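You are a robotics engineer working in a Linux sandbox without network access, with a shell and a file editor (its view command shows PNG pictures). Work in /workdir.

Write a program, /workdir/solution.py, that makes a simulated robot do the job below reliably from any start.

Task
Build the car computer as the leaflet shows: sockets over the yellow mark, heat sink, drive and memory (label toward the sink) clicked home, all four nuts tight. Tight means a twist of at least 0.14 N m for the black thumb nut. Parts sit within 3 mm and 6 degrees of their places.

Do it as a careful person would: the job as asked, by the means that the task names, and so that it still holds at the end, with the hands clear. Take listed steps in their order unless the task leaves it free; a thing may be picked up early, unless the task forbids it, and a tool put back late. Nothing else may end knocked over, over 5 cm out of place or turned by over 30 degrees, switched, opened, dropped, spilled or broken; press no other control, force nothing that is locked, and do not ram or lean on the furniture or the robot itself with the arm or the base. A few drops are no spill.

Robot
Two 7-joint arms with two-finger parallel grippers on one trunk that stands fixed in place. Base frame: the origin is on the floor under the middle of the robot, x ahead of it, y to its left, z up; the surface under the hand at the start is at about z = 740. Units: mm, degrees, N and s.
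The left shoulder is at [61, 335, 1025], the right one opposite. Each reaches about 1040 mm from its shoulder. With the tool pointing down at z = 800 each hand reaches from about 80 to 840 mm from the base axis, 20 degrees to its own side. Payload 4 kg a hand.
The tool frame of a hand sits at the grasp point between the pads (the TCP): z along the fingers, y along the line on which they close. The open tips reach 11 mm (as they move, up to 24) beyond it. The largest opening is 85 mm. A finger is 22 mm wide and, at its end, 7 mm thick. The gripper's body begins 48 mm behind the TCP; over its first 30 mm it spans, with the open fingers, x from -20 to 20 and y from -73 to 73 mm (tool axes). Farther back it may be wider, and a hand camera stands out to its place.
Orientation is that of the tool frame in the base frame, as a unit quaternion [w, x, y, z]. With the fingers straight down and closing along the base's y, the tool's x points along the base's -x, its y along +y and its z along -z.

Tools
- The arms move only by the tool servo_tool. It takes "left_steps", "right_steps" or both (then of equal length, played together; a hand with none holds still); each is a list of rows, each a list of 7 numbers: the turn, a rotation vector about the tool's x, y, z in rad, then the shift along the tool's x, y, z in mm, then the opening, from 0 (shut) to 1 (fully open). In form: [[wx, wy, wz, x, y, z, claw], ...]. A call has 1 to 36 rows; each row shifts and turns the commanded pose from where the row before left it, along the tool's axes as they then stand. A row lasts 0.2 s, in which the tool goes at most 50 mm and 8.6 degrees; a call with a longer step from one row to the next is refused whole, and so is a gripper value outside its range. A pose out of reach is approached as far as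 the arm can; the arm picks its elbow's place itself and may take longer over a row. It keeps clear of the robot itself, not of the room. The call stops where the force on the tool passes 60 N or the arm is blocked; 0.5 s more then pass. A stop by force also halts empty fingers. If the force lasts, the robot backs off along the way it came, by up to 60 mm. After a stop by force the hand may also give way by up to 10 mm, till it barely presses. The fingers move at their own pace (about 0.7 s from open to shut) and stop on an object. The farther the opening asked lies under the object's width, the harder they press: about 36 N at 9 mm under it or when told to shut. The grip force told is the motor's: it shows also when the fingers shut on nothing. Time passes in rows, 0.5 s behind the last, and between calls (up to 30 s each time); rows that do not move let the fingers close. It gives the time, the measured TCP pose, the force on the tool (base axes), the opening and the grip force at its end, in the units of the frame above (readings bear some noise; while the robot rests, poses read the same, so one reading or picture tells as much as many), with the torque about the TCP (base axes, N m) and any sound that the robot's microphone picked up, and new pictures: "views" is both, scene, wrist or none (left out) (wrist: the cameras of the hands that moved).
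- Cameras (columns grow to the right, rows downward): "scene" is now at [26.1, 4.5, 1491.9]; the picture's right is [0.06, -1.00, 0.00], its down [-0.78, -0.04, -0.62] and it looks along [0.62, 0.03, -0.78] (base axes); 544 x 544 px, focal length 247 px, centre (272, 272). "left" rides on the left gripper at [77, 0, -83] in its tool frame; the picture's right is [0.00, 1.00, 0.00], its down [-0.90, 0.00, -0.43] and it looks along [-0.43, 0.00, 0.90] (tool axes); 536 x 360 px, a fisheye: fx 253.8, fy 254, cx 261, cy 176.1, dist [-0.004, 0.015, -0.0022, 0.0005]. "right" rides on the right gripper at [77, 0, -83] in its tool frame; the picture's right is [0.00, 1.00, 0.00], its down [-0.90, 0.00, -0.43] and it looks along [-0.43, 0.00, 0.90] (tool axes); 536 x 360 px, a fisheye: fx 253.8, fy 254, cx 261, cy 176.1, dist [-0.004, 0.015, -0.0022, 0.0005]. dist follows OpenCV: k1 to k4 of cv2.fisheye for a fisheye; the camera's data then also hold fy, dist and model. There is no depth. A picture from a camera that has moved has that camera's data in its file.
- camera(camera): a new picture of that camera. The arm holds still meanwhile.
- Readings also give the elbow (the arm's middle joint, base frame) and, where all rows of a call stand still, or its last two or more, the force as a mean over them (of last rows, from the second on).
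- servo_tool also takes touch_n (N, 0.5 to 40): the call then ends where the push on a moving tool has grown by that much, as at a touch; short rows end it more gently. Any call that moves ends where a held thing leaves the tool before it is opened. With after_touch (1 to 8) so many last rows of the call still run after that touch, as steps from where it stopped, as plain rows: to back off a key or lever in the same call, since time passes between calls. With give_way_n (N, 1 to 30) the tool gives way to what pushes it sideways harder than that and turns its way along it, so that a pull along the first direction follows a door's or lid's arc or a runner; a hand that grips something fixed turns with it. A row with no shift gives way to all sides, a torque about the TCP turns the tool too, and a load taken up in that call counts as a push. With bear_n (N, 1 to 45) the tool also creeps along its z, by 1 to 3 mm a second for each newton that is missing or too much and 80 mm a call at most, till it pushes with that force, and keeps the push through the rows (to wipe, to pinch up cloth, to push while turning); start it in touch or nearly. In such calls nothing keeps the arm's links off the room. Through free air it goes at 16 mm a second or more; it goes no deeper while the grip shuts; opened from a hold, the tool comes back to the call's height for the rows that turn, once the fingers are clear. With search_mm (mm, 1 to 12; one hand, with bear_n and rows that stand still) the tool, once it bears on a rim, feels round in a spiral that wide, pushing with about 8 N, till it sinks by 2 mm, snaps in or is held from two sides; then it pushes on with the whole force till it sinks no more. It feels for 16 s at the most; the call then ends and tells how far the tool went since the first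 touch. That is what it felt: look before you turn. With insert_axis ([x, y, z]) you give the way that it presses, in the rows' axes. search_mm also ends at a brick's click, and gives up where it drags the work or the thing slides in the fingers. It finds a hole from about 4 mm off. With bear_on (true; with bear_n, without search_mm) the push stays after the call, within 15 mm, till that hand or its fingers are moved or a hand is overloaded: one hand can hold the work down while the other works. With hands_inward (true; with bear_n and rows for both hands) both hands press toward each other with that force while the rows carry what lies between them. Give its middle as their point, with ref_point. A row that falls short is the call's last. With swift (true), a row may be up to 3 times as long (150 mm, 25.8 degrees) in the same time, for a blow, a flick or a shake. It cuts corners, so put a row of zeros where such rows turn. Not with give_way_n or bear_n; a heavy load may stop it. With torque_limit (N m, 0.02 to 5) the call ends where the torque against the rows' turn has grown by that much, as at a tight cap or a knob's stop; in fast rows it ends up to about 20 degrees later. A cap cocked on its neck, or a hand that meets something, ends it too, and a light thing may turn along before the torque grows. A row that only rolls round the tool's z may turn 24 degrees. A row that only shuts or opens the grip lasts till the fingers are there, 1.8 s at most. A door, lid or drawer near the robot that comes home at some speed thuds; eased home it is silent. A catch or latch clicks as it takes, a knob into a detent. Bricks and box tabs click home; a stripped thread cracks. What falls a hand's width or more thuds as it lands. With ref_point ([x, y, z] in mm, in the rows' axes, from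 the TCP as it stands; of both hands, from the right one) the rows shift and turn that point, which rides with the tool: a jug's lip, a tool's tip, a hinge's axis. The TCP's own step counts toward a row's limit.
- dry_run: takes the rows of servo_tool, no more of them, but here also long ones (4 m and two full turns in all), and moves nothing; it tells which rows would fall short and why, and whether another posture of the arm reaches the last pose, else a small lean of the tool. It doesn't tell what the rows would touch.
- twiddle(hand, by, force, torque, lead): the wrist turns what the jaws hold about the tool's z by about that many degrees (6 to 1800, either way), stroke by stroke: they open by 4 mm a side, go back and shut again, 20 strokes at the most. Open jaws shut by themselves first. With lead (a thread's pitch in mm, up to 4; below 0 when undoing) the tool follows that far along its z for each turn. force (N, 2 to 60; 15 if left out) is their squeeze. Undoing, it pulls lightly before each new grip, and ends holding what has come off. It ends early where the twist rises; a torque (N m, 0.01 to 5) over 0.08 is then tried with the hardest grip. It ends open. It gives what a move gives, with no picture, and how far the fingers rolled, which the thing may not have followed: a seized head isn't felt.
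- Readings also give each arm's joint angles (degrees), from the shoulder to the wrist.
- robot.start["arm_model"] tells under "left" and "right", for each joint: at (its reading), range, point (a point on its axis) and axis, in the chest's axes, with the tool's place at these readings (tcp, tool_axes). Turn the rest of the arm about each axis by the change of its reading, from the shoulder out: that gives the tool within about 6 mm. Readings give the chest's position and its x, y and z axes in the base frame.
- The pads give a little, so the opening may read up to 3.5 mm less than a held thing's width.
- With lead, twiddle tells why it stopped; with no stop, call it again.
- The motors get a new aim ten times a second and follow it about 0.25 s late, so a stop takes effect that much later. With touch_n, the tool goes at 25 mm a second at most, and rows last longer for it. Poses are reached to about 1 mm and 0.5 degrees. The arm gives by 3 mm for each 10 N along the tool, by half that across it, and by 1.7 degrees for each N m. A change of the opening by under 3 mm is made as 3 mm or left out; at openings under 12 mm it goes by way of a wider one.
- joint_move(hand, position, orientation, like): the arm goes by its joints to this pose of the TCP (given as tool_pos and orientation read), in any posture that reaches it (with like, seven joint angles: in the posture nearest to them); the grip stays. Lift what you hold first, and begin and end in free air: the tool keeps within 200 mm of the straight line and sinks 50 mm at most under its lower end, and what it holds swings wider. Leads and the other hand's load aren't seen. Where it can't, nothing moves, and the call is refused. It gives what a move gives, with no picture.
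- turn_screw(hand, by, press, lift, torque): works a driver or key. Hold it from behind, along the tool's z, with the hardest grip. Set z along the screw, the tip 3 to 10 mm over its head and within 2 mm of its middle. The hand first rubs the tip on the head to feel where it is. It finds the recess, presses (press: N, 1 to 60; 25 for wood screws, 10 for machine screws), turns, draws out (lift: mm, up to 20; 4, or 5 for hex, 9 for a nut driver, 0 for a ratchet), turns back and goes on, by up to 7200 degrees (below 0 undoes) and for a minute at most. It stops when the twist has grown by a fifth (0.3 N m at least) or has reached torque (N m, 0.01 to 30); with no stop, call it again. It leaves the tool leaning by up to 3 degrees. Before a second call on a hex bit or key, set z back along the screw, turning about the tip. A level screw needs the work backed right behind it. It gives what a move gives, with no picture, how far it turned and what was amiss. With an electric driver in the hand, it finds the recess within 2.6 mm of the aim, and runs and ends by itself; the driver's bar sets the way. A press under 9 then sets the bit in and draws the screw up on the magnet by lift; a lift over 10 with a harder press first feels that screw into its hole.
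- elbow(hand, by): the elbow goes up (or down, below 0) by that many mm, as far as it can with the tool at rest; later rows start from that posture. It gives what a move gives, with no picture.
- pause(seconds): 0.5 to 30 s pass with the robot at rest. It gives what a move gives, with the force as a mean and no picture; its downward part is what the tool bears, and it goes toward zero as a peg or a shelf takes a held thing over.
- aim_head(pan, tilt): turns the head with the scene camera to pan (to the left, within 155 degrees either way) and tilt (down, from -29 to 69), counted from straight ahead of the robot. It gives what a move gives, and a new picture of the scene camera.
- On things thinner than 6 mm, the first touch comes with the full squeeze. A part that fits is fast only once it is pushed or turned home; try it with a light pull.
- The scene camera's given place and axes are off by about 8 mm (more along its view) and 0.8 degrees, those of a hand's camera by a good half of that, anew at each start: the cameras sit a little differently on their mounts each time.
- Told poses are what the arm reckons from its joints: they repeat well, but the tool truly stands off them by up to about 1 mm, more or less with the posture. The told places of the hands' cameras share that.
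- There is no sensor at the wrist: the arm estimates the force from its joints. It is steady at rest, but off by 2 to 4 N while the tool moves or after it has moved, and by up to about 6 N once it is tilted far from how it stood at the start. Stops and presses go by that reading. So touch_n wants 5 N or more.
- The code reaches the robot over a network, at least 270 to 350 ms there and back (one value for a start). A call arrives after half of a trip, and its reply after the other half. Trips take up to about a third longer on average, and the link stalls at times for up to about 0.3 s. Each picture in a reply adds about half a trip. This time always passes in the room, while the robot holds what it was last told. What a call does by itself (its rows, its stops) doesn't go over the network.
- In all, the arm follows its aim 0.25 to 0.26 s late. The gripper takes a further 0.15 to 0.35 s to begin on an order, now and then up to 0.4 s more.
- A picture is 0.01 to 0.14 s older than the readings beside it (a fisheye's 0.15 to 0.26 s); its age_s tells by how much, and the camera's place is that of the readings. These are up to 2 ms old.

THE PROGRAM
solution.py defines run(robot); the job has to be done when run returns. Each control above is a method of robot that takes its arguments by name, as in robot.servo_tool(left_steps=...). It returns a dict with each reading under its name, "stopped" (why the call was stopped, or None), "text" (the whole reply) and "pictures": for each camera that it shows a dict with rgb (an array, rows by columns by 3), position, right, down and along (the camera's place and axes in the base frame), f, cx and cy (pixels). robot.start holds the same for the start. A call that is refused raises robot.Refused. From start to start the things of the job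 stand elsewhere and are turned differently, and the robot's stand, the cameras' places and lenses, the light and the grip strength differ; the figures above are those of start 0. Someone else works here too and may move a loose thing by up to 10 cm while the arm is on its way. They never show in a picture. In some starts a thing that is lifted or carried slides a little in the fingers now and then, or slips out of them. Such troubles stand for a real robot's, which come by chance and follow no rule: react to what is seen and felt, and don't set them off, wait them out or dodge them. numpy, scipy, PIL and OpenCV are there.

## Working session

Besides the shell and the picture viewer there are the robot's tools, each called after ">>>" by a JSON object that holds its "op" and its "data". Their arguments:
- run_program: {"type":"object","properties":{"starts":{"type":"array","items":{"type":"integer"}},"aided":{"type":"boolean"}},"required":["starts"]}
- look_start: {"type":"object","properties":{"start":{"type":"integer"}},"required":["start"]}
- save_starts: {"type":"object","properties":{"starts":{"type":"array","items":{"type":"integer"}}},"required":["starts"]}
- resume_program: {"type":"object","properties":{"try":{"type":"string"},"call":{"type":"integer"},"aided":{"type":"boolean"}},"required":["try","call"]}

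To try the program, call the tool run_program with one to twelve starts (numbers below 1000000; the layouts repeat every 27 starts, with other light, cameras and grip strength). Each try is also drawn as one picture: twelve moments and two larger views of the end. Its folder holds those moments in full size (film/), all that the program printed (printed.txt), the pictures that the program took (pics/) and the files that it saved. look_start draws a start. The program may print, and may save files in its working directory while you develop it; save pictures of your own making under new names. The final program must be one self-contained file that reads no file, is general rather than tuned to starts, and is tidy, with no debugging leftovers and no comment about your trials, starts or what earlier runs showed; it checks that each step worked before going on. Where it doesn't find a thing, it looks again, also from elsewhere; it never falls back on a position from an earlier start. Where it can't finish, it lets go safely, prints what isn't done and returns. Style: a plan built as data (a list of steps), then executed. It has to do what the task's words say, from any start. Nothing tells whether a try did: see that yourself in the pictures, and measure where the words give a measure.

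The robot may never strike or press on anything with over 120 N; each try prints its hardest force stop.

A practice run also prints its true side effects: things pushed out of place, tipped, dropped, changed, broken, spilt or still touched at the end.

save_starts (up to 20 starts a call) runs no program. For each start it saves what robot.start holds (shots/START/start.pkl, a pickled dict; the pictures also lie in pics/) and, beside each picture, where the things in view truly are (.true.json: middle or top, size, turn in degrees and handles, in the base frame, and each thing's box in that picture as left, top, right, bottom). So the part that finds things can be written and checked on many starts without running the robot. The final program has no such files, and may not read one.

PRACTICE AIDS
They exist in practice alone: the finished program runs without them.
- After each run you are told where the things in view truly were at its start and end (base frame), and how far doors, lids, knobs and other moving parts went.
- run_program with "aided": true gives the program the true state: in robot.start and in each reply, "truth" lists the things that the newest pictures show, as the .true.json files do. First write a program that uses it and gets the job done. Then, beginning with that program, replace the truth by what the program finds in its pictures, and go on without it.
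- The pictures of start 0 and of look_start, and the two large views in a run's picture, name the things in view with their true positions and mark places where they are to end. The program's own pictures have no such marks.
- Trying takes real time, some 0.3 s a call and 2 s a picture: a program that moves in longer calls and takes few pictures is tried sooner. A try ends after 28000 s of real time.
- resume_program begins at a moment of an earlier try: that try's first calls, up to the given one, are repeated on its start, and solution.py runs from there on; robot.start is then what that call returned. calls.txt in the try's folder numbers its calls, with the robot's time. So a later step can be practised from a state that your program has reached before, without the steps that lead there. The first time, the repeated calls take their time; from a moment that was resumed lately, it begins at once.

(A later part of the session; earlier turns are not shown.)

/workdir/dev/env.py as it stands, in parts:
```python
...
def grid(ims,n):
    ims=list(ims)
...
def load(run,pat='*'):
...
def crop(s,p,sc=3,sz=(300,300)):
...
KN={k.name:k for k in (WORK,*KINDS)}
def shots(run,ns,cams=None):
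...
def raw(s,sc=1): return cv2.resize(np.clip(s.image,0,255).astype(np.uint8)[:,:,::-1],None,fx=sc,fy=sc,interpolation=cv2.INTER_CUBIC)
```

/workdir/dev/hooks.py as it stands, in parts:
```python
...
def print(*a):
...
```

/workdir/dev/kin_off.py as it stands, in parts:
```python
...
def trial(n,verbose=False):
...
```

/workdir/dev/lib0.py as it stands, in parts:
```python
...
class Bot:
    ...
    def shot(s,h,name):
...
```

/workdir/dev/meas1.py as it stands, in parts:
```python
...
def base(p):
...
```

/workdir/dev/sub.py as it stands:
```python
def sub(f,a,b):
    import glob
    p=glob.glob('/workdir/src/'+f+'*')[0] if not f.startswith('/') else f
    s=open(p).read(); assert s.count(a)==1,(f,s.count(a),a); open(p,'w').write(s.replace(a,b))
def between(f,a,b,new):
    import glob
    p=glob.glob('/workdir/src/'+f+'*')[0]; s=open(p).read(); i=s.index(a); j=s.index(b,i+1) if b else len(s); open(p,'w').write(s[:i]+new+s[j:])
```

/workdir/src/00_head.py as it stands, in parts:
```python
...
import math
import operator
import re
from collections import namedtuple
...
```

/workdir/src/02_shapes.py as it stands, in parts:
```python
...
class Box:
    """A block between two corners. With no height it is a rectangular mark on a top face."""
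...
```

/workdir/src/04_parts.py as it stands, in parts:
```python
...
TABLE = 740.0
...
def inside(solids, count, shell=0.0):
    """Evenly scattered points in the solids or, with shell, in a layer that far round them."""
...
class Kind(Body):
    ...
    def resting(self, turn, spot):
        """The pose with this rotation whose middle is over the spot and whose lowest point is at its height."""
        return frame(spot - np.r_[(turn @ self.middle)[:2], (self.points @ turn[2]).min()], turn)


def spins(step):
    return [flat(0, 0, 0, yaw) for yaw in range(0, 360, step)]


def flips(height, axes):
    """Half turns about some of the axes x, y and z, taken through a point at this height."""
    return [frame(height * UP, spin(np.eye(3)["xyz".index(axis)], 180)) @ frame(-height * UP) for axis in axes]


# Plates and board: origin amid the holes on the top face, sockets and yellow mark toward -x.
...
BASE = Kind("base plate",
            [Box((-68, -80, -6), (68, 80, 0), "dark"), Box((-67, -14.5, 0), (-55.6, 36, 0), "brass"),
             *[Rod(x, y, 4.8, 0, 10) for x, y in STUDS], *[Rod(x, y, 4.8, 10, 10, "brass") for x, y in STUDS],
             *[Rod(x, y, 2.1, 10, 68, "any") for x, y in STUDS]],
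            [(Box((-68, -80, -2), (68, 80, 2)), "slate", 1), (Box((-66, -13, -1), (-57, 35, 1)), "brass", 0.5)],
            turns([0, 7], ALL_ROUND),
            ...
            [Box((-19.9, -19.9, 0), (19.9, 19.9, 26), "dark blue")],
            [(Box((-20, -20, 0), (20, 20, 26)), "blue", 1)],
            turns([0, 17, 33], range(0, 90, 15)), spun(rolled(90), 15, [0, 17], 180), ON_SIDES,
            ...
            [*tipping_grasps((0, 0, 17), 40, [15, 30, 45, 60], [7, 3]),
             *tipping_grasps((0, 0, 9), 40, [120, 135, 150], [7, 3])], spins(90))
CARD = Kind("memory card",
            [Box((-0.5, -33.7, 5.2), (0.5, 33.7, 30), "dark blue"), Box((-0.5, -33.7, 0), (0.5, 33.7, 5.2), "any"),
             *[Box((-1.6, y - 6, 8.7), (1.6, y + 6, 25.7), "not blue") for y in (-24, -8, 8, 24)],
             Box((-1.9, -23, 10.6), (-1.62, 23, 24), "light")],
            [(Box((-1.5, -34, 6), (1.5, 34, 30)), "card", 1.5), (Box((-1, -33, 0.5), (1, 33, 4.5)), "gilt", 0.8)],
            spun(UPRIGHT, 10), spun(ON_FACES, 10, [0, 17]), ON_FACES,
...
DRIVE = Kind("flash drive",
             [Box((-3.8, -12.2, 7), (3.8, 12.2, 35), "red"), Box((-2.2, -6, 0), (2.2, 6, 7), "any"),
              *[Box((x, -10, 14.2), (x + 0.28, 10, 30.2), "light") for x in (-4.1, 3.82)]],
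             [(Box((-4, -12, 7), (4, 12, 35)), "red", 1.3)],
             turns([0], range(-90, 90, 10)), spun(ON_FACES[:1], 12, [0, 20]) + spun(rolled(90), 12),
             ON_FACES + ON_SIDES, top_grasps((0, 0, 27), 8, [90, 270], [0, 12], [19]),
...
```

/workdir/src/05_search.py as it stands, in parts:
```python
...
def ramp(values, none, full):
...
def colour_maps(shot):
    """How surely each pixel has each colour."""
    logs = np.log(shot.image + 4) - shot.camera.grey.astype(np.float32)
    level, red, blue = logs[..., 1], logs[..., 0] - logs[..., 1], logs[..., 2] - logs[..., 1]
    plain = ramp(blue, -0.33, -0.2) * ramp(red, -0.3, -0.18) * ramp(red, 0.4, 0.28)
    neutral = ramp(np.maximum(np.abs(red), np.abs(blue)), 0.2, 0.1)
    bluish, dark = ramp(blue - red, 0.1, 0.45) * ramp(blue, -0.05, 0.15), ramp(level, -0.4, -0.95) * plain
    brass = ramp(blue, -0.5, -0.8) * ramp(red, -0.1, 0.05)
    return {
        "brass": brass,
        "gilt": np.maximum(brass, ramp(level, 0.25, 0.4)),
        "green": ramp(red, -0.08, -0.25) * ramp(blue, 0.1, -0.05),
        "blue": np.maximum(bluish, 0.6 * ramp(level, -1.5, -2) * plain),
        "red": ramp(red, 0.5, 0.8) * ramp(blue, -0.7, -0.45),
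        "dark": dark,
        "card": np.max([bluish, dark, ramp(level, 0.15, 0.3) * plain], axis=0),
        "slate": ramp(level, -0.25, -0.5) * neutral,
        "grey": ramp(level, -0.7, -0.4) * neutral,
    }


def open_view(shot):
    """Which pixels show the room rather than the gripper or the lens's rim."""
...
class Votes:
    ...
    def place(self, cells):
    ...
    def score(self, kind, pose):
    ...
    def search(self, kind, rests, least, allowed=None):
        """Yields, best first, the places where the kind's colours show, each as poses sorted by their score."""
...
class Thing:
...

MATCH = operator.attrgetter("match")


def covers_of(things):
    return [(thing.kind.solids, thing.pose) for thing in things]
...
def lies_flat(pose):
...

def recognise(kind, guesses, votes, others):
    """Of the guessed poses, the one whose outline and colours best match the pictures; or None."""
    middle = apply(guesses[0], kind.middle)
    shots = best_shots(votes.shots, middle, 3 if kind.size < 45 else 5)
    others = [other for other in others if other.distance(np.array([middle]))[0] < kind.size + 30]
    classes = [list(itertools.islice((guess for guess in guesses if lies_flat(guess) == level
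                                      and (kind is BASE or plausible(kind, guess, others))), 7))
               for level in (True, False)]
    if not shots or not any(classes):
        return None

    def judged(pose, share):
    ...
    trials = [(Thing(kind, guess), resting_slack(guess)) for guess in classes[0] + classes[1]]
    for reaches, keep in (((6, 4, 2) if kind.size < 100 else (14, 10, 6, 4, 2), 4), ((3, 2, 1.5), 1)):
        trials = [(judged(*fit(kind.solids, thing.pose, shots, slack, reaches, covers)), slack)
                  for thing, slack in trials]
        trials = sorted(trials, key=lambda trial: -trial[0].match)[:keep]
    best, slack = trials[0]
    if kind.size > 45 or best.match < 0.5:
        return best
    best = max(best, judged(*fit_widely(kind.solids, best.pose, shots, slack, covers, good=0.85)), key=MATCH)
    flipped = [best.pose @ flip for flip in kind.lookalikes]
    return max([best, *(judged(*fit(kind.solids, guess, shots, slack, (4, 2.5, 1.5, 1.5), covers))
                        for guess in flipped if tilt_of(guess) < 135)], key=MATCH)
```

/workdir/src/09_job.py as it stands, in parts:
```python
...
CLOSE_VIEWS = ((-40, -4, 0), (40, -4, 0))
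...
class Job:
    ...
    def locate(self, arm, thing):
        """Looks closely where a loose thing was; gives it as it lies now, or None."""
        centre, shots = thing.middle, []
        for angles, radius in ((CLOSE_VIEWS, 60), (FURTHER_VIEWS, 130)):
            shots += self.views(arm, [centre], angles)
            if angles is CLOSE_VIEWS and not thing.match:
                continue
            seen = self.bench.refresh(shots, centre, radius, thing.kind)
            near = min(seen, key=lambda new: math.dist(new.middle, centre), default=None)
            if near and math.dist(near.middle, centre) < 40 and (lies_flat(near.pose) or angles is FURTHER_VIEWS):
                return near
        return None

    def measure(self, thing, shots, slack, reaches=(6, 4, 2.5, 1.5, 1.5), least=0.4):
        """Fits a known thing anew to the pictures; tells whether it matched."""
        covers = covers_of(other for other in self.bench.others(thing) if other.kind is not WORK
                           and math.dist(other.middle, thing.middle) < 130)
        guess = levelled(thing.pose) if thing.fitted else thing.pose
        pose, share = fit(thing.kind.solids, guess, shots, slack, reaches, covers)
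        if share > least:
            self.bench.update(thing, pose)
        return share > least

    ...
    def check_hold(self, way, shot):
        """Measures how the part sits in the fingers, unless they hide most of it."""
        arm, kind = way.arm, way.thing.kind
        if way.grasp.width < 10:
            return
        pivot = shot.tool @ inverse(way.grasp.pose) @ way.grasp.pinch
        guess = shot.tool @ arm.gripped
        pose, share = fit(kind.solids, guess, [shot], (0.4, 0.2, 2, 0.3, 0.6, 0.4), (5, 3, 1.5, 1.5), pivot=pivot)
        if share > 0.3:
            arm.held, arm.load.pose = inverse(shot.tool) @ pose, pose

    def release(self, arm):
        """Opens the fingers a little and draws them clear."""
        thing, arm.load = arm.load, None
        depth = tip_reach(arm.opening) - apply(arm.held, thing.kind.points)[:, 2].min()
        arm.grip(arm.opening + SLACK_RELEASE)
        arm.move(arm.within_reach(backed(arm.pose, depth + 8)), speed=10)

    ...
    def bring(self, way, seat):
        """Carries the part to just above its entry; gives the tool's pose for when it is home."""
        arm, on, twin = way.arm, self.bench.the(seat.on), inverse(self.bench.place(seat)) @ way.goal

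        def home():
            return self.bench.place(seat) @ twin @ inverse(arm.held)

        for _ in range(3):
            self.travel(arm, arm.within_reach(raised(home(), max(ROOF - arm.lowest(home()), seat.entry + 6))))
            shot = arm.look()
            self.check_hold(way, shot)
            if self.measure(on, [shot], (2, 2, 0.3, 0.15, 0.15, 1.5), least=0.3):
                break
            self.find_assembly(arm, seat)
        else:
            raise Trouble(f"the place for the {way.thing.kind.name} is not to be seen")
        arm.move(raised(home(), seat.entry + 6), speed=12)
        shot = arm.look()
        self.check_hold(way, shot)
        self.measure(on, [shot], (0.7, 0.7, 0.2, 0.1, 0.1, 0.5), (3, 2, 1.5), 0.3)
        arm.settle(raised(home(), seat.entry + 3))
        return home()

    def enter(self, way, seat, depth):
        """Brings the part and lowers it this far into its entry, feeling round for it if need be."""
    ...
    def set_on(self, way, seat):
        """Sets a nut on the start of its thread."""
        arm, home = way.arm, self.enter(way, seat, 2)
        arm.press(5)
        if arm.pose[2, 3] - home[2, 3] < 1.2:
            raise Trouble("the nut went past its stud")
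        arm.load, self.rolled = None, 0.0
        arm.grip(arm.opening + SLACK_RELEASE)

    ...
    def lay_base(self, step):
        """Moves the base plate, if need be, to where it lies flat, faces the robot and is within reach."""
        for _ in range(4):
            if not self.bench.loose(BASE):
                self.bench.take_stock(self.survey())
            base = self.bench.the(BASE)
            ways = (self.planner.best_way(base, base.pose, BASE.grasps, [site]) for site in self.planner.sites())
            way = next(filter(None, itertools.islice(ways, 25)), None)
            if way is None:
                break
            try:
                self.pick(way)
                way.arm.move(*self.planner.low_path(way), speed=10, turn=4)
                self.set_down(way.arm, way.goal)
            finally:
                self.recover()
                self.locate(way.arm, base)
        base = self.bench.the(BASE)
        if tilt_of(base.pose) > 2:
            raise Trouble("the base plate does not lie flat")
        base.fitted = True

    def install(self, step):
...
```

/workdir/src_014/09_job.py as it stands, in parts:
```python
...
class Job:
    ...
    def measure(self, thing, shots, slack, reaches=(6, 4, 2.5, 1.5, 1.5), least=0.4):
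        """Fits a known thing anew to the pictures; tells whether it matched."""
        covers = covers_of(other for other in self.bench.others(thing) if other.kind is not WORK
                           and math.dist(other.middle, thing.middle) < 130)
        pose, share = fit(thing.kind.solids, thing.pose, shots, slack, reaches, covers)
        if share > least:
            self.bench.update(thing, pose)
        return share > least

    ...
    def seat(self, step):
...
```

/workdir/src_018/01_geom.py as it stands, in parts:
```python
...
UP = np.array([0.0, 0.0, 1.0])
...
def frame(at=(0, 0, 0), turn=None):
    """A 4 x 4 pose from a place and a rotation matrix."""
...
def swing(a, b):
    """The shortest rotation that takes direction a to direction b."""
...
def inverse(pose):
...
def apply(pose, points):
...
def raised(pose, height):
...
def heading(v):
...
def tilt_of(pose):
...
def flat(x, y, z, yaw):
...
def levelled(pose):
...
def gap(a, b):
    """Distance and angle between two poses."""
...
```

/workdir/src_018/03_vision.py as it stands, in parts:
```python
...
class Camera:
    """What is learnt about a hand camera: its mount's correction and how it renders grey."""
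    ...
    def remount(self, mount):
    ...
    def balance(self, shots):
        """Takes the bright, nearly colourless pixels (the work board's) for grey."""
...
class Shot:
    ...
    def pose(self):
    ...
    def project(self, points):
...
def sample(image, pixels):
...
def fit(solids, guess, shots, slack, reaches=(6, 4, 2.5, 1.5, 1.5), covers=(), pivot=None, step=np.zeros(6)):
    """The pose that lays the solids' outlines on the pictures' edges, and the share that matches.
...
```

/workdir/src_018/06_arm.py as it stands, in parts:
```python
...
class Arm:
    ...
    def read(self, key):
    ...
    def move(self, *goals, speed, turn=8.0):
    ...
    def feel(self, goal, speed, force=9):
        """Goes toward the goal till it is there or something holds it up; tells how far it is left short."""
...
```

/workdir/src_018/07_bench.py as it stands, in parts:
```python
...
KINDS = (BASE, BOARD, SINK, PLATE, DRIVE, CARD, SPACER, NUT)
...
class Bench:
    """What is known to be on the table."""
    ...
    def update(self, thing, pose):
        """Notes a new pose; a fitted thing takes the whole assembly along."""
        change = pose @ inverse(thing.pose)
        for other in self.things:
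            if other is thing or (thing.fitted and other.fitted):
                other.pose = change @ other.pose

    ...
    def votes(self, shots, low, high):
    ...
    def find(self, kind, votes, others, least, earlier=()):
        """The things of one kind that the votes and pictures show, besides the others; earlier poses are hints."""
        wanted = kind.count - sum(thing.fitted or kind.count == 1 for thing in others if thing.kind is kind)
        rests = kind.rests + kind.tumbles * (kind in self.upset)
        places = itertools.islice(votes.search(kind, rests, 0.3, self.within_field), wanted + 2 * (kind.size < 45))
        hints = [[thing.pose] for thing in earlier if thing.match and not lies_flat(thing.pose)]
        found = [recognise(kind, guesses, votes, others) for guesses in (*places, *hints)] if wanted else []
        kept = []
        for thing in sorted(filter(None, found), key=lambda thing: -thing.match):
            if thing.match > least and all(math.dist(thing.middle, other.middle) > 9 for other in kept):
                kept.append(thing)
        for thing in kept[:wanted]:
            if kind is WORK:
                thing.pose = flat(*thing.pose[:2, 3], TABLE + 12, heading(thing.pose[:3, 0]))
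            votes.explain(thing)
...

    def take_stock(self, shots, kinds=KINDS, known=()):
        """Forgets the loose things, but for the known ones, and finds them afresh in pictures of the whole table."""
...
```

```bash
cd /workdir && cat > /tmp/v.py <<'E'
exec(open('/workdir/dev/env.py').read())
_rec=recognise
def recognise(kind,guesses,votes,others):
    r=_rec(kind,guesses,votes,others)
    if kind is CARD: print('   guess',guesses[0][:3,3].round(),round(votes.score(kind,guesses[0]),2),'->',r and (r.pose[:3,3].round(),round(r.match,2)))
    return r
for run in ('018_start0','018_start12','018_start1'):
    cams={'left':Camera(),'right':Camera()}
    S=shots(run,range(12),cams); L=shots(run,[26],cams)[0]
    for h,c in cams.items():
        d=[d for d in [pickle.load(open(f,'rb')) for f in sorted(glob.glob(f'/workdir/runs/{run}/shot0[2-9]*.pkl'))[6:]] if d['hand']==h]
        if d: c.remount(d[0]['mount'])
        c.balance([s for s in S if s.log['hand']==h])
    print(run,L.log['truth']['blue memory card'][0]['centre'])
    B=Bench(); B.take_stock(S,KINDS[:6])
    if run=='018_start0':
        cv2.imwrite('/tmp/cards.png',grid([np.hstack([raw(s),cv2.cvtColor((colour_maps(s)['card']*255).astype(np.uint8),cv2.COLOR_GRAY2BGR)]) for s in S[1:5]],1)[::1])
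E
python3 /tmp/v.py; grep "memory card(" runs/018_start{0,12}/log.txt | grep -v "\]" | head; grep -m2 "  memory card(" runs/018_start0/log.txt runs/018_start12/log.txt
```

```text
018_start0 [618.0, 267.0, 768.0]
   guess [612. 338. 752.] 0.7 -> (array([611., 337., 752.]), np.float64(0.42))
   guess [ 708. -160.  770.] 0.69 -> (array([ 706., -161.,  770.]), np.float64(0.33))
   guess [ 692. -225.  770.] 0.64 -> (array([ 694., -226.,  769.]), np.float64(0.25))
018_start12 [618.0, 267.0, 768.0]
   guess [572. 168. 747.] 0.68 -> (array([569., 167., 746.]), np.float64(0.21))
   guess [ 712. -155.  772.] 0.65 -> (array([ 706., -155.,  772.]), np.float64(0.33))
   guess [ 690. -225.  772.] 0.63 -> (array([ 690., -224.,  772.]), np.float64(0.22))
018_start1 [686.0, 183.0, 768.0]
   guess [ 808. -242.  773.] 0.78 -> (array([ 809., -241.,  772.]), np.float64(0.41))
   guess [688. 180. 753.] 0.76 -> (array([686., 182., 751.]), np.float64(1.21))
   guess [358. 495. 735.] 0.41 -> (array([361., 485., 735.]), np.float64(0.25))
runs/018_start0/log.txt:[81|122]        memory card(621.2,267.4,753.0 y-1.2 t0.7) m0.74 vs[3,0,0 y-90.0 T0]
runs/018_start0/log.txt:[369|673]        memory card(683.2,-14.5,777.3 y135.0 t87.7) m0.56 vs[-24,-35,24 y90.0 T90]
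runs/018_start12/log.txt:[82|127]        memory card(617.6,268.5,752.7 y-1.2 t0.4) m0.93 vs[-1,1,-0 y-90.0 T0]
```

View /tmp/cards.png

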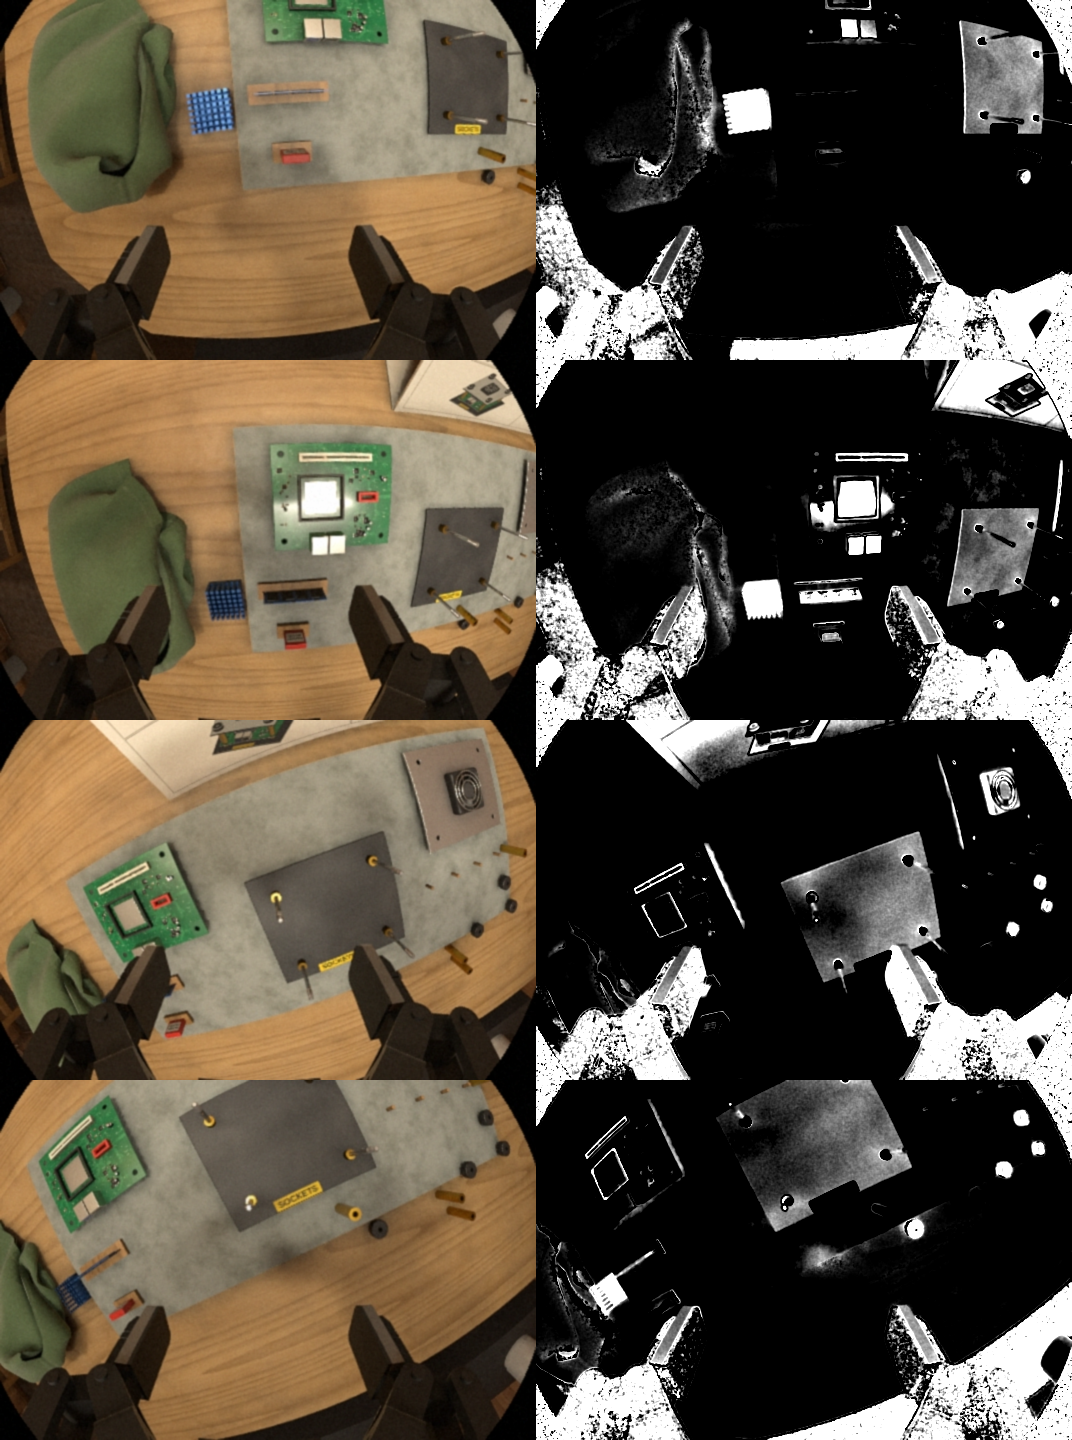

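```bash
cd /workdir && cat > /tmp/ed.py <<'E'
exec(open('/workdir/dev/sub.py').read())
sub('07','''        hints = [[thing.pose] for thing in earlier if thing.match and not lies_flat(thing.pose)]
''','''        hints = [[thing.pose] for thing in earlier if thing.match and not lies_flat(thing.pose)]
        if kind.holder:
            hints.append(self.place(kind.holder) @ spins(180))
''')
sub('07','''        """Notes a new pose; a fitted thing takes the whole assembly along."""
        change''','''        """Notes a measured pose; a fitted thing keeps its height and takes the whole assembly along."""
        pose = flat(*pose[:2, 3], thing.pose[2, 3], heading(pose[:3, 0])) if thing.fitted else thing.kind.grounded(pose)
        change''')
sub('04','''np.r_[(turn @ self.middle)[:2], (self.points @ turn[2]).min()], turn)
''','''np.r_[(turn @ self.middle)[:2], (self.points @ turn[2]).min()], turn)

    def grounded(self, pose):
        """The pose set square on the table, on the work board or in the holder, if it nearly is so."""
        steepest = pose[:3, np.abs(pose[2, :3]).argmax()]
        turn = swing(steepest * steepest[2], UP) @ pose[:3, :3]
        for height in (12 + self.holder.pose[2, 3],) if self.holder and tilt_of(pose) < 5 else (0, 12):
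            square = self.resting(turn, np.r_[apply(pose, self.middle)[:2], TABLE + height])
            if np.less(gap(square, pose), (3.5, 2.2)).all():
                return square
        return pose
''')
sub('09','''        guess = levelled(thing.pose) if thing.fitted else thing.pose
        pose, share = fit(thing.kind.solids, guess, shots, slack, reaches, covers)
''','''        pose, share = fit(thing.kind.solids, thing.pose, shots, slack, reaches, covers)
''')
sub('09','''        base.fitted = True
''','''        base.pose, base.fitted = BASE.grounded(base.pose), True
''')
between('09','        guess = shot.tool @ arm.gripped\n','    def release','''        seen = [fit(kind.solids, raised(shot.tool @ arm.gripped, -slid), [shot], (0.4, 0.2, 2, 0.3, 0.6, 0.4),
                    (5, 3, 1.5, 1.5), pivot=pivot) for slid in (0, 5, 10, 15)]
        pose, share = max(seen, key=lambda trial: trial[1] + 0.12 * (trial is seen[0]))
        if share > 0.3:
            arm.held = inverse(shot.tool) @ pose
            if abs(arm.held[2, 3] - arm.gripped[2, 3]) < 2:  # so little is more likely the picture's error
                arm.held[2, 3] = arm.gripped[2, 3]

''')
sub('09','''        arm.move(raised(home(), seat.entry + 6), speed=12)
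''','''        arm.feel(raised(home(), seat.entry + 6), 12)
''')
sub('09','''self.enter(way, seat, 2)
''','''self.enter(way, seat, 2.4)
''')
sub('05','''    middle = apply(guesses[0], kind.middle)''','''    middle = apply(guesses[0], kind.middle)''')
E
python3 /tmp/ed.py
cat > dev/hold_off.py <<'E'
"""Re-runs check_hold's guesses on stored pictures."""
exec(open('/workdir/dev/env.py').read())
import re
for run in sys.argv[1:]:
    out=[]; prev=None
    for l in open(f'/workdir/runs/{run}/log.txt'):
        if 'PICK' in l: gripped=None
        m=re.search(r'hold #(\d+)',l)
        if not m: continue
        s=shots(run,[int(m.group(1))])[0]; K=KN[s.log['load']]
        if K in (CARD,DRIVE): continue
        if gripped is None: gripped=s.log['held']
        pivot=s.tool@frame((0,0,18))
        sh=[];dz=[]
        for slid in (0,5,10,15):
            p,x=fit(K.solids,raised(s.tool@gripped,-slid),[s],(0.4,0.2,2,0.3,0.6,0.4),(5,3,1.5,1.5),pivot=pivot); sh.append(x); dz.append((inverse(s.tool)@p)[2,3]-gripped[2,3])
        k=int(np.argmax(np.array(sh)+[.12,0,0,0])); far=[x for x,d in zip(sh,dz) if abs(d-dz[k])>2.5]
        out.append(f"{K.name[:2]}{sh[k]:.2f}/{max(far+[0]):.2f}"+(f"<<{dz[k]:.1f}>>" if abs(dz[k])>2 else ''))
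    print(run[4:],*out,flush=True)
E
python3 dev/hold_off.py 018_start{1,3,5,12,20,23} 017_start15 & python3 dev/stock_off.py 018_start{0,12,24,16} 017_start7; wait
```

```text
start1 ma0.74/0.21 ma0.74/0.20 he0.81/0.67 he0.64/0.47 sp1.00/0.20 sp1.00/0.44 sp1.00/0.52 sp0.96/0.32 sp1.00/0.56 sp0.98/0.34 sp1.00/0.56 sp1.00/0.58 to0.68/0.30 to0.69/0.34 th0.55/0.20 th0.55/0.28 th0.39/0.33 th0.61/0.15 th0.32/0.25 th0.47/0.15 th0.47/0.17 th0.84/0.06 th0.97/0.51 th0.55/0.15 th0.37/0.25
start3 ma0.80/0.19 ma0.77/0.21 he0.94/0.53 he0.48/0.39 sp1.00/0.43 sp0.98/0.31 sp1.00/0.26 sp0.95/0.41 sp1.00/0.53 sp0.96/0.38 sp0.92/1.00 sp0.97/0.47<<15.1>> sp0.95/0.45<<15.3>> to0.65/0.24 to0.68/0.30 th0.68/0.32 th0.53/0.45 th0.57/0.33 th0.57/0.39 th0.60/0.26 th0.53/0.36 th0.60/0.30 th0.45/0.32
start5 ma0.76/0.21 ma0.76/0.21 he0.79/0.63 he0.50/0.54 sp1.00/0.21 sp0.98/0.41 sp1.00/0.39 sp0.98/0.26 sp0.89/0.26 sp0.84/0.33 sp1.00/0.52 sp1.00/0.29 to0.69/0.33 to0.71/0.30<<2.0>> th0.55/0.36 th0.42/0.38 th0.68/0.33 th0.60/0.21 th0.50/0.33 th0.53/0.46 th0.68/0.51 th0.51/0.30 th0.42/0.30
start12 ma0.78/0.20 ma0.76/0.24 he0.90/0.52 he0.52/0.60 sp1.00/0.23 sp0.98/0.22 sp1.00/0.26 sp0.98/0.43 sp1.00/0.41 sp0.98/0.25 sp0.57/0.44 sp1.00/0.71 sp1.00/0.23 sp1.00/0.24 to0.73/0.25 to0.71/0.31 th0.58/0.30 th0.74/0.21 th0.55/0.26
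start20 ma0.77/0.26 ma0.80/0.26 he0.85/0.47 he0.60/0.47 sp1.00/0.21 sp0.98/0.30 sp0.95/0.22 sp0.84/0.37 sp1.00/0.18 sp1.00/0.28 sp1.00/0.30 sp0.89/0.23 to0.72/0.26 to0.72/0.25 th0.25/0.15 th0.30/0.27 th0.75/0.21 th0.45/0.17 th0.55/0.17 th0.55/0.20 th0.75/0.35 th0.97/0.72 th0.62/0.19 th0.28/0.19
start23 ma0.75/0.21 ma0.75/0.30 he0.58/0.50 he0.74/0.67 sp0.91/0.50 sp0.96/0.35 sp0.98/0.20 sp1.00/0.49 sp1.00/0.50 sp0.95/0.43 sp0.91/0.50 sp0.86/0.28 to0.61/0.22 to0.64/0.21 th0.53/0.28 th0.47/0.38 th0.66/0.23 th0.32/0.35 th0.42/0.20 th0.45/0.38 th0.76/0.30 th0.55/0.49 th0.60/0.22 th0.47/0.24 th0.66/0.58 th0.84/0.87 th0.55/0.25 th0.39/0.32
start15 ma0.82/0.20 ma0.79/0.22 he0.84/0.53 he0.96/0.63 he0.52/0.54 sp1.00/0.13 sp1.00/0.19 sp1.00/0.27 sp1.00/0.37 sp1.00/0.24 sp1.00/0.28 sp1.00/0.48 sp1.00/0.54 to0.68/0.34 to0.66/0.32 th0.71/0.23 th0.55/0.23 th0.74/0.25 th0.37/0.25 th0.55/0.29 th0.53/0.38 th0.68/0.23 th0.66/0.33
start0 1.19[2,-0,-1] | wo0.92[1,0,-1] ba1.40[2,0,-1] ma1.38[2,0,-2] he1.23[2,-1,-1] to0.73[1,1,-4 y-5] fl1.00[1,-0,-2] me0.83[1,-0,-2] sp1.13[0,0,0] sp1.12[-0,1,0] sp1.06[0,1,0] sp0.91[-0,0,-0] th1.22[0,1,0] th1.17[-0,0,-0] th1.15[0,0,-0] th1.03[1,0,1] 23s
start12 1.33[-1,1,-2] | wo1.18[-1,0,-1] ba1.41[-1,1,-1] ma1.43[0,0,-1] he1.09[-2,-1,-2] to1.13[-1,0,-2] fl0.99[-1,1,-1] me0.81[0,1,1] sp1.31[-1,0,0] sp1.26[-1,1,0] sp1.23[-1,1,0] sp1.18[-1,1,0] th1.26[-1,1,-0] th1.24[-1,1,-0] th1.24[-1,1,-0] th1.17[-1,1,-0] 22s
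start24 1.34[1,-0,-1] | wo1.25[1,-1,-1] ba1.38[1,-1,-1] ma1.35[2,-1,-2] he1.12[1,-1,-1] to1.06[1,-1,-2] fl0.82[1,-1,-1] me1.14[2,-0,0] sp1.23[1,-1,-0] sp1.20[1,-1,-1] sp1.12[1,-1,1] sp1.08(463,-175) th1.27[1,-0,-0] th1.21[1,-1,1] th1.16[1,-0,0] th1.04[1,-0,-0] 27s
start16 1.16[-2,-0,-2] | wo0.91[-1,-1,-1] ba1.37[-0,-1,-2] ma1.00[-1,-1,-1] he1.05[1,1,0] to0.91[-0,2,-4] fl0.62[0,-0,-0 y7] me1.08[1,1,1] sp0.91[-1,2,2] sp0.90[-1,-0,0] sp0.89[1,1,-0] sp0.84[-1,-0,0] th1.15[0,0,-0] th1.10[1,0,0] th1.08(570,-209) th0.99(517,-207) 27s
start7 1.28[-0,-0,-2] | wo1.20[-0,-1,-1] ba1.38[0,1,-1] ma1.27[1,1,-1] he1.25[0,1,-0] to1.01[0,1,-3] fl0.90[0,1,-1] me1.13[1,1,-0] sp1.31[0,-1,-0] sp1.27[-0,-0,-1] sp1.24[0,0,-0] sp1.23[1,-1,1] th1.31[0,-0,-0] th1.22[0,0,0] th1.17[0,-0,0] th1.11[0,0,0] 25s
```

```bash
cd /workdir && sed -i 's/trial\[1\] + 0.12 \* (trial is seen\[0\])/trial[1] + 0.25 * (trial is seen[0])/' src/09_job.py && cat > /tmp/v.py <<'E'
exec(open('/workdir/dev/env.py').read())
import re
def rough(s):
    L=np.log(s.image[...,2]+12); return cv2.GaussianBlur(np.abs(L-cv2.GaussianBlur(L,(0,0),2)),(0,0),2.5)
ims=[]
for run in ['017_start7','017_start15']+[f'018_start{n}' for n in (0,1,3,5,12,16,20,23,24)]:
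    for l in open(f'/workdir/runs/{run}/log.txt'):
        m=re.search(r'refresh #([\d,]+) cpu \S+ heat sink\(([-\d.]+),([-\d.]+),([-\d.]+) y([-\d.]+) t([\d.]+)',l)
        if not m: continue
        S=shots(run,[int(x) for x in m.group(1).split(',')]); x,y,z,yaw,t=map(float,m.groups()[1:])
        P=flat(x,y,z,yaw); pts=apply(P,inside([Box((-14,-14,25.9),(14,14,26))],60))
        o=[]
        for s in S:
            r=rough(s); v=sample(r,s.project(pts)[None])[0]; o.append(f"{np.percentile(v,10):.3f}/{np.median(v):.3f}")
            dark=(s.image[...,2]<70)&(s.image[...,2]>25)&(open_view(s)>0)
        print(run[4:],f't{t}',*o,'noise',np.percentile(r[dark],[10,30]).round(3) if dark.any() else '', 'blue',sample(s.image,s.project(pts)[None])[0].mean(0).round())
        ims.append(crop(S[0],apply(P,(0,0,13)),2,(200,200)))
cv2.imwrite('/tmp/cards.png',grid(ims,7))
E
python3 /tmp/v.py
```

```text
start7 t1.4 0.081/0.141 0.132/0.174 noise [0.009 0.013] blue [16. 25. 42.]
start7 t1.1 0.007/0.011 0.007/0.010 0.002/0.003 0.002/0.003 0.005/0.006 noise [0.01  0.013] blue [45. 66. 97.]
start7 t0.0 0.141/0.171 0.170/0.190 0.143/0.198 0.207/0.222 0.111/0.119 noise [0.009 0.014] blue [34. 35. 39.]
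start7 t0.2 0.205/0.237 0.258/0.300 noise [0.012 0.016] blue [24. 35. 57.]
start7 t28.5 0.160/0.214 0.074/0.158 noise [0.011 0.02 ] blue [35. 47. 71.]
start7 t22.4 0.170/0.212 0.114/0.164 0.037/0.106 0.118/0.197 0.177/0.262 noise [0.012 0.018] blue [ 53.  77. 108.]
start15 t31.9 0.132/0.185 0.147/0.172 noise [0.007 0.01 ] blue [16. 24. 33.]
start15 t31.8 0.134/0.187 0.148/0.171 0.070/0.155 0.099/0.168 0.066/0.164 noise [0.008 0.011] blue [32. 37. 44.]
start15 t0.4 0.185/0.239 0.196/0.290 noise [0.008 0.01 ] blue [21. 32. 52.]
start0 t0.4 0.236/0.273 0.283/0.302 noise [0.015 0.019] blue [37. 57. 88.]
start1 t0.5 0.136/0.235 0.087/0.165 noise [0.008 0.016] blue [16. 24. 42.]
start3 t19.0 0.116/0.143 0.117/0.181 noise [0.008 0.011] blue [19. 31. 49.]
start3 t20.4 0.113/0.143 0.110/0.179 0.115/0.143 0.112/0.147 0.154/0.218 noise [0.008 0.011] blue [ 66. 101. 138.]
start5 t13.0 0.108/0.135 0.148/0.169 noise [0.012 0.014] blue [31. 47. 74.]
start5 t12.0 0.112/0.135 0.147/0.169 0.099/0.121 0.082/0.104 0.143/0.199 noise [0.012 0.014] blue [ 62.  88. 127.]
start12 t1.1 0.142/0.238 0.106/0.184 noise [0.01  0.022] blue [15. 23. 39.]
start16 t0.5 0.117/0.164 0.083/0.130 noise [0.007 0.01 ] blue [20. 24. 34.]
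start20 t1.2 0.084/0.124 0.091/0.126 noise [0.007 0.011] blue [15. 23. 39.]
start20 t0.6 0.071/0.083 0.113/0.123 noise [0.006 0.009] blue [14. 20. 31.]
start20 t1.6 0.071/0.084 0.114/0.122 0.125/0.141 0.050/0.075 0.081/0.143 noise [0.007 0.01 ] blue [24. 31. 46.]
start20 t1.1 0.105/0.137 0.067/0.088 noise [0.007 0.009] blue [20. 25. 38.]
start23 t0.6 0.148/0.233 0.146/0.217 noise [0.015 0.028] blue [19. 31. 51.]
start24 t1.0 0.138/0.170 0.081/0.122 noise [0.016 0.019] blue [17. 21. 31.]
```

View /tmp/cards.png

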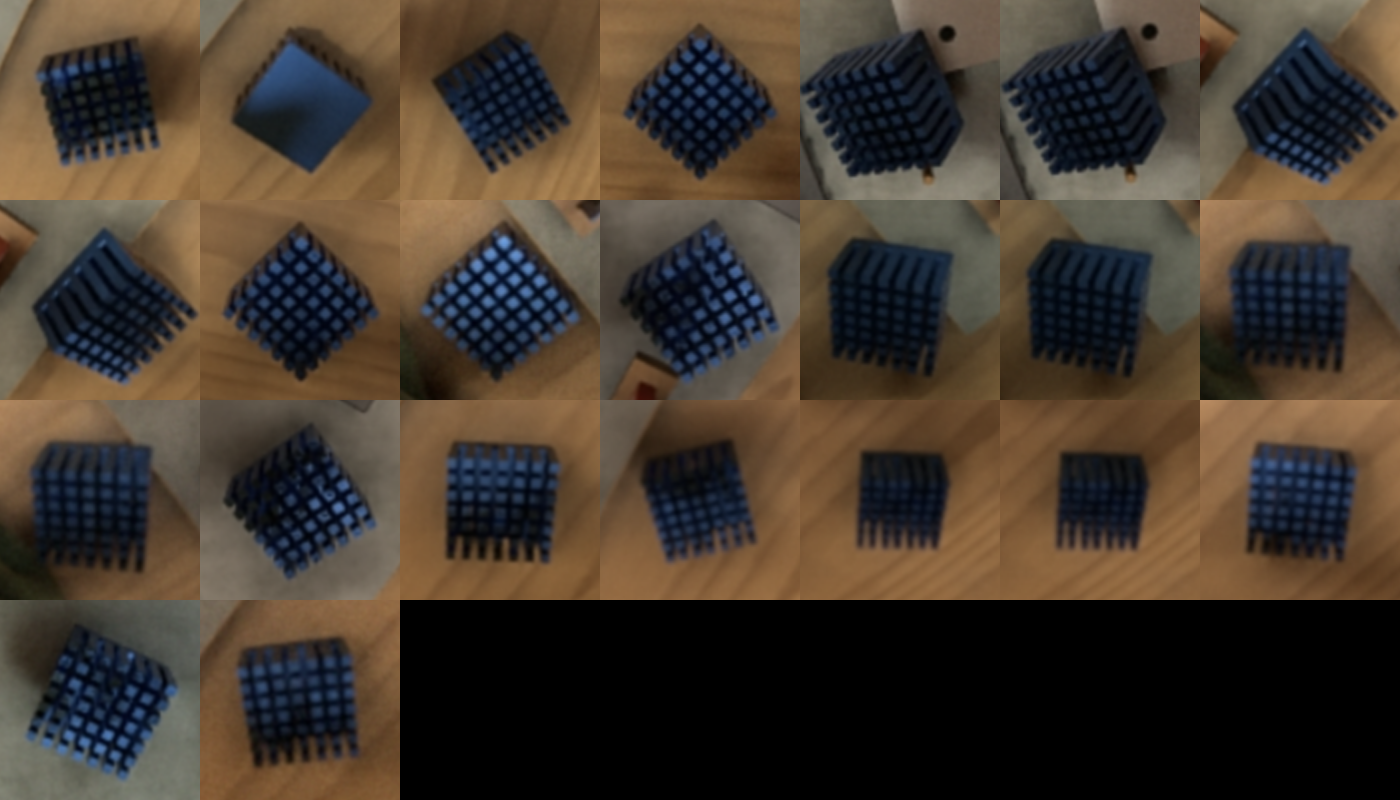

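```bash
cd /workdir && cat > /tmp/ed.py <<'E'
exec(open('/workdir/dev/sub.py').read())
sub('05','''    brass = ramp(blue, -0.5, -0.8) * ramp(red, -0.1, 0.05)
''','''    brass, shade = ramp(blue, -0.5, -0.8) * ramp(red, -0.1, 0.05), np.log(shot.image[..., 2] + 12)
    roughness = cv2.GaussianBlur(np.abs(shade - cv2.GaussianBlur(shade, (0, 0), 2)), (0, 0), 2.5)
''')
sub('05','''        "red": ramp(red, 0.5''','''        "smooth blue": bluish * ramp(roughness, 0.06, 0.025),
        "red": ramp(red, 0.5''')
sub('04','''[(Box((-20, -20, 0), (20, 20, 26)), "blue", 1)],''','''[(Box((-20, -20, 0), (20, 20, 26)), "blue", 1), (Box((-16, -16, -1), (16, 16, 1)), "smooth blue", 1)],''')
sub('04','''[120, 135, 150], [7, 3])], spins(90))''','''[120, 135, 150], [7, 3])], spins(90), lookalikes=flips(13, "x"))''')
sub('05','''def recognise(kind, guesses, votes, others):
    """Of the guessed poses, the one whose outline and colours best match the pictures; or None."""''','''def recognise(kind, guesses, votes, others, lookalikes):
    """Of the guessed poses and their lookalikes, the one whose outline and colours match best; or None."""''')
between('05','    flipped = [best.pose',None,'''    flipped = [judged(*fit(kind.solids, best.pose @ flip, shots, slack, (4, 2.5, 1.5, 1.5), covers))
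               for flip in lookalikes if not kind.holder or tilt_of(best.pose @ flip) < 135]
    return max([best, *flipped], key=lambda thing: thing.match + 0.04 * (thing is best))


''')
sub('05',''', good=0.85)), key=MATCH)''',''', good=0.85)),
               key=lambda thing: thing.match)''')
sub('05','''MATCH = operator.attrgetter("match")


''','')
sub('00','import operator\n','')
sub('07','''        rests = kind.rests + kind.tumbles * (kind in self.upset)
''','''        rests, lookalikes = (kind.rests + kind.tumbles, kind.lookalikes) if kind in self.upset else (kind.rests, ())
''')
sub('07','''        found = [recognise(kind, guesses, votes, others) for guesses in (*places, *hints)] if wanted else []
''','''        found = [recognise(kind, guesses, votes, others, lookalikes) for guesses in (*places, *hints) if wanted]
''')
sub('09','''            if angles is CLOSE_VIEWS and not thing.match:''','''            if angles is CLOSE_VIEWS and (thing.kind in self.bench.upset or not thing.match):''')
E
python3 /tmp/ed.py; grep -E "refresh.*heat sink|DROPPED|PICK.*heat" runs/017_start7/log.txt | cut -c1-170
sed -i 's/^_rec=recognise$//' dev/card_off.py
python3 dev/card_off.py SINK $(grep -E "refresh.*heat sink" runs/017_start7/log.txt | sed -E 's/.*refresh #([0-9,]+).*/017_start7:\1/') &
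python3 dev/card_off.py SINK $(grep -E "refresh.*heat sink" runs/018_start20/log.txt | sed -E 's/.*refresh #([0-9,]+).*/018_start20:\1/') $(grep -E "refresh.*heat sink" runs/018_start5/log.txt | sed -E 's/.*refresh #([0-9,]+).*/018_start5:\1/'); wait
```

```text
[115|212]  refresh #33,34 cpu 1.7 heat sink(425.9,187.0,739.2 y39.7 t1.4) m1.38 vs[0,1,-1 y130.0 T0] | loose {'he': 1, 'sp': 4, 'th': 5}
[115|212]  PICK left heat sink cost 5 (425.9,187.0,739.2 y39.7 t1.4) -> (588.5,38.7,771.5 y89.9 t0.0) lean 1,0 grasp [ 0.   0.  30.6]
[125|233]  DROPPED heat sink [433.5 181.  873.5]
[162|304]  refresh #41,42,43,44,45 cpu 6.5 heat sink(424.8,176.4,739.0 y3.5 t1.1) m1.31 vs[-8,-4,-122 y128.0 T30] | loose {'he': 1, 'sp': 4, 'th': 5}
[162|304]  PICK left heat sink cost 5 (424.8,176.4,739.0 y-86.5 t1.1) -> (588.5,38.8,771.4 y-90.3 t0.0) lean 1,0 grasp [ 0.   0.  30.6]
[172|330]  DROPPED heat sink [436.4 157.9 875.3]
[202|389]  refresh #52,53,54,55,56 cpu 4.9 heat sink(368.7,133.2,739.7 y49.6 t0.0) m1.25 vs[-0,1,-0 y-130.0 T0] | loose {'he': 1, 'sp': 4, 'th': 5}
[209|407]  refresh #57,58 cpu 1.6 heat sink(368.6,132.2,738.8 y50.3 t0.2) m1.26 vs[-0,0,-1 y-130.0 T0] | loose {'he': 1, 'sp': 4, 'th': 5}
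[209|407]  PICK right heat sink cost 1 (368.6,132.2,738.8 y140.3 t0.2) -> (588.7,38.6,771.3 y89.7 t0.0) lean 0,0 grasp [ 0.   0.  30.6]
[219|427]  DROPPED heat sink [558.8  58.8 873.2]
[293|565]  refresh #82,83 cpu 3.6 heat sink(612.6,-102.0,760.0 y9.6 t28.5) m1.18 vs[-0,-1,-2 y99.0 T29] | loose {'he': 1, 'sp': 4, 'th': 4}
[302|587]  refresh #82,83,84,85,86 cpu 5.2 heat sink(611.5,-100.9,758.5 y10.3 t22.4) m0.91 vs[-0,-1,-2 y99.0 T29] | loose {'he': 1, 'sp': 4, 'th': 4}
[302|587]  PICK left heat sink cost 10 (611.5,-100.9,758.5 y10.3 t22.4) -> (587.4,38.5,771.7 y89.8 t0.0) lean 22,0 grasp [ 0.   0.  30.6]
017_start7 [33, 34] 1.37[0,1,-1] up[0. 0. 1.] x40 z-56 | T0 y130.0 flips 1.38 2s
018_start20 [36, 37] 1.39[-1,-0,-1] up[0. 0. 1.] x43 z-49 | T0 y-46.0 flips 1.34 2s
018_start20 [44, 45] 1.31[-1,1,-1] up[-0.  0.  1.] x40 z14 | T0 y-50.0 flips 1.26 2s
017_start7 [41, 42, 43, 44, 45] 1.80[-8,-4,-122 T179/30 y-35] up[-0. -0. -1.] x3 z129 | T30 y128.0 flips 1.67 5s
018_start20 [44, 45, 46, 47, 48] 1.27[-1,0,-1] up[-0. -0.  1.] x40 z81 | T0 y-50.0 flips 1.26 4s
018_start20 [49, 50] 1.40[-1,-0,-1] up[-0.  0.  1.] x39 z31 | T0 y-50.0 flips 1.44 2s
017_start7 [52, 53, 54, 55, 56] 1.27[-0,1,-0] up[0. 0. 1.] x50 z-109 | T0 y-130.0 flips 1.26 4s
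018_start5 [33, 34] 1.15[0,-1,-0 T12/14] up[-0.2 -0.1  1. ] x51 z91 | T14 y-128.0 flips 1.22 3s
017_start7 [57, 58] 1.28[-0,0,-1] up[-0. -0.  1.] x50 z107 | T0 y-130.0 flips 1.27 1s
018_start5 [33, 34, 35, 36, 37] 1.11[0,-1,-1 T12/14] up[-0.2 -0.1  1. ] x52 z93 | T14 y-128.0 flips 1.19 3s
017_start7 [82, 83] 1.18[-0,-1,-2 T28/29] up[ 0.  -0.5  0.9] x10 z100 | T29 y99.0 flips 1.20 3s
017_start7 [82, 83, 84, 85, 86] 1.12[-0,-1,-1 T29/29] up[ 0.  -0.5  0.9] x9 z100 | T29 y99.0 flips 1.12 5s
```

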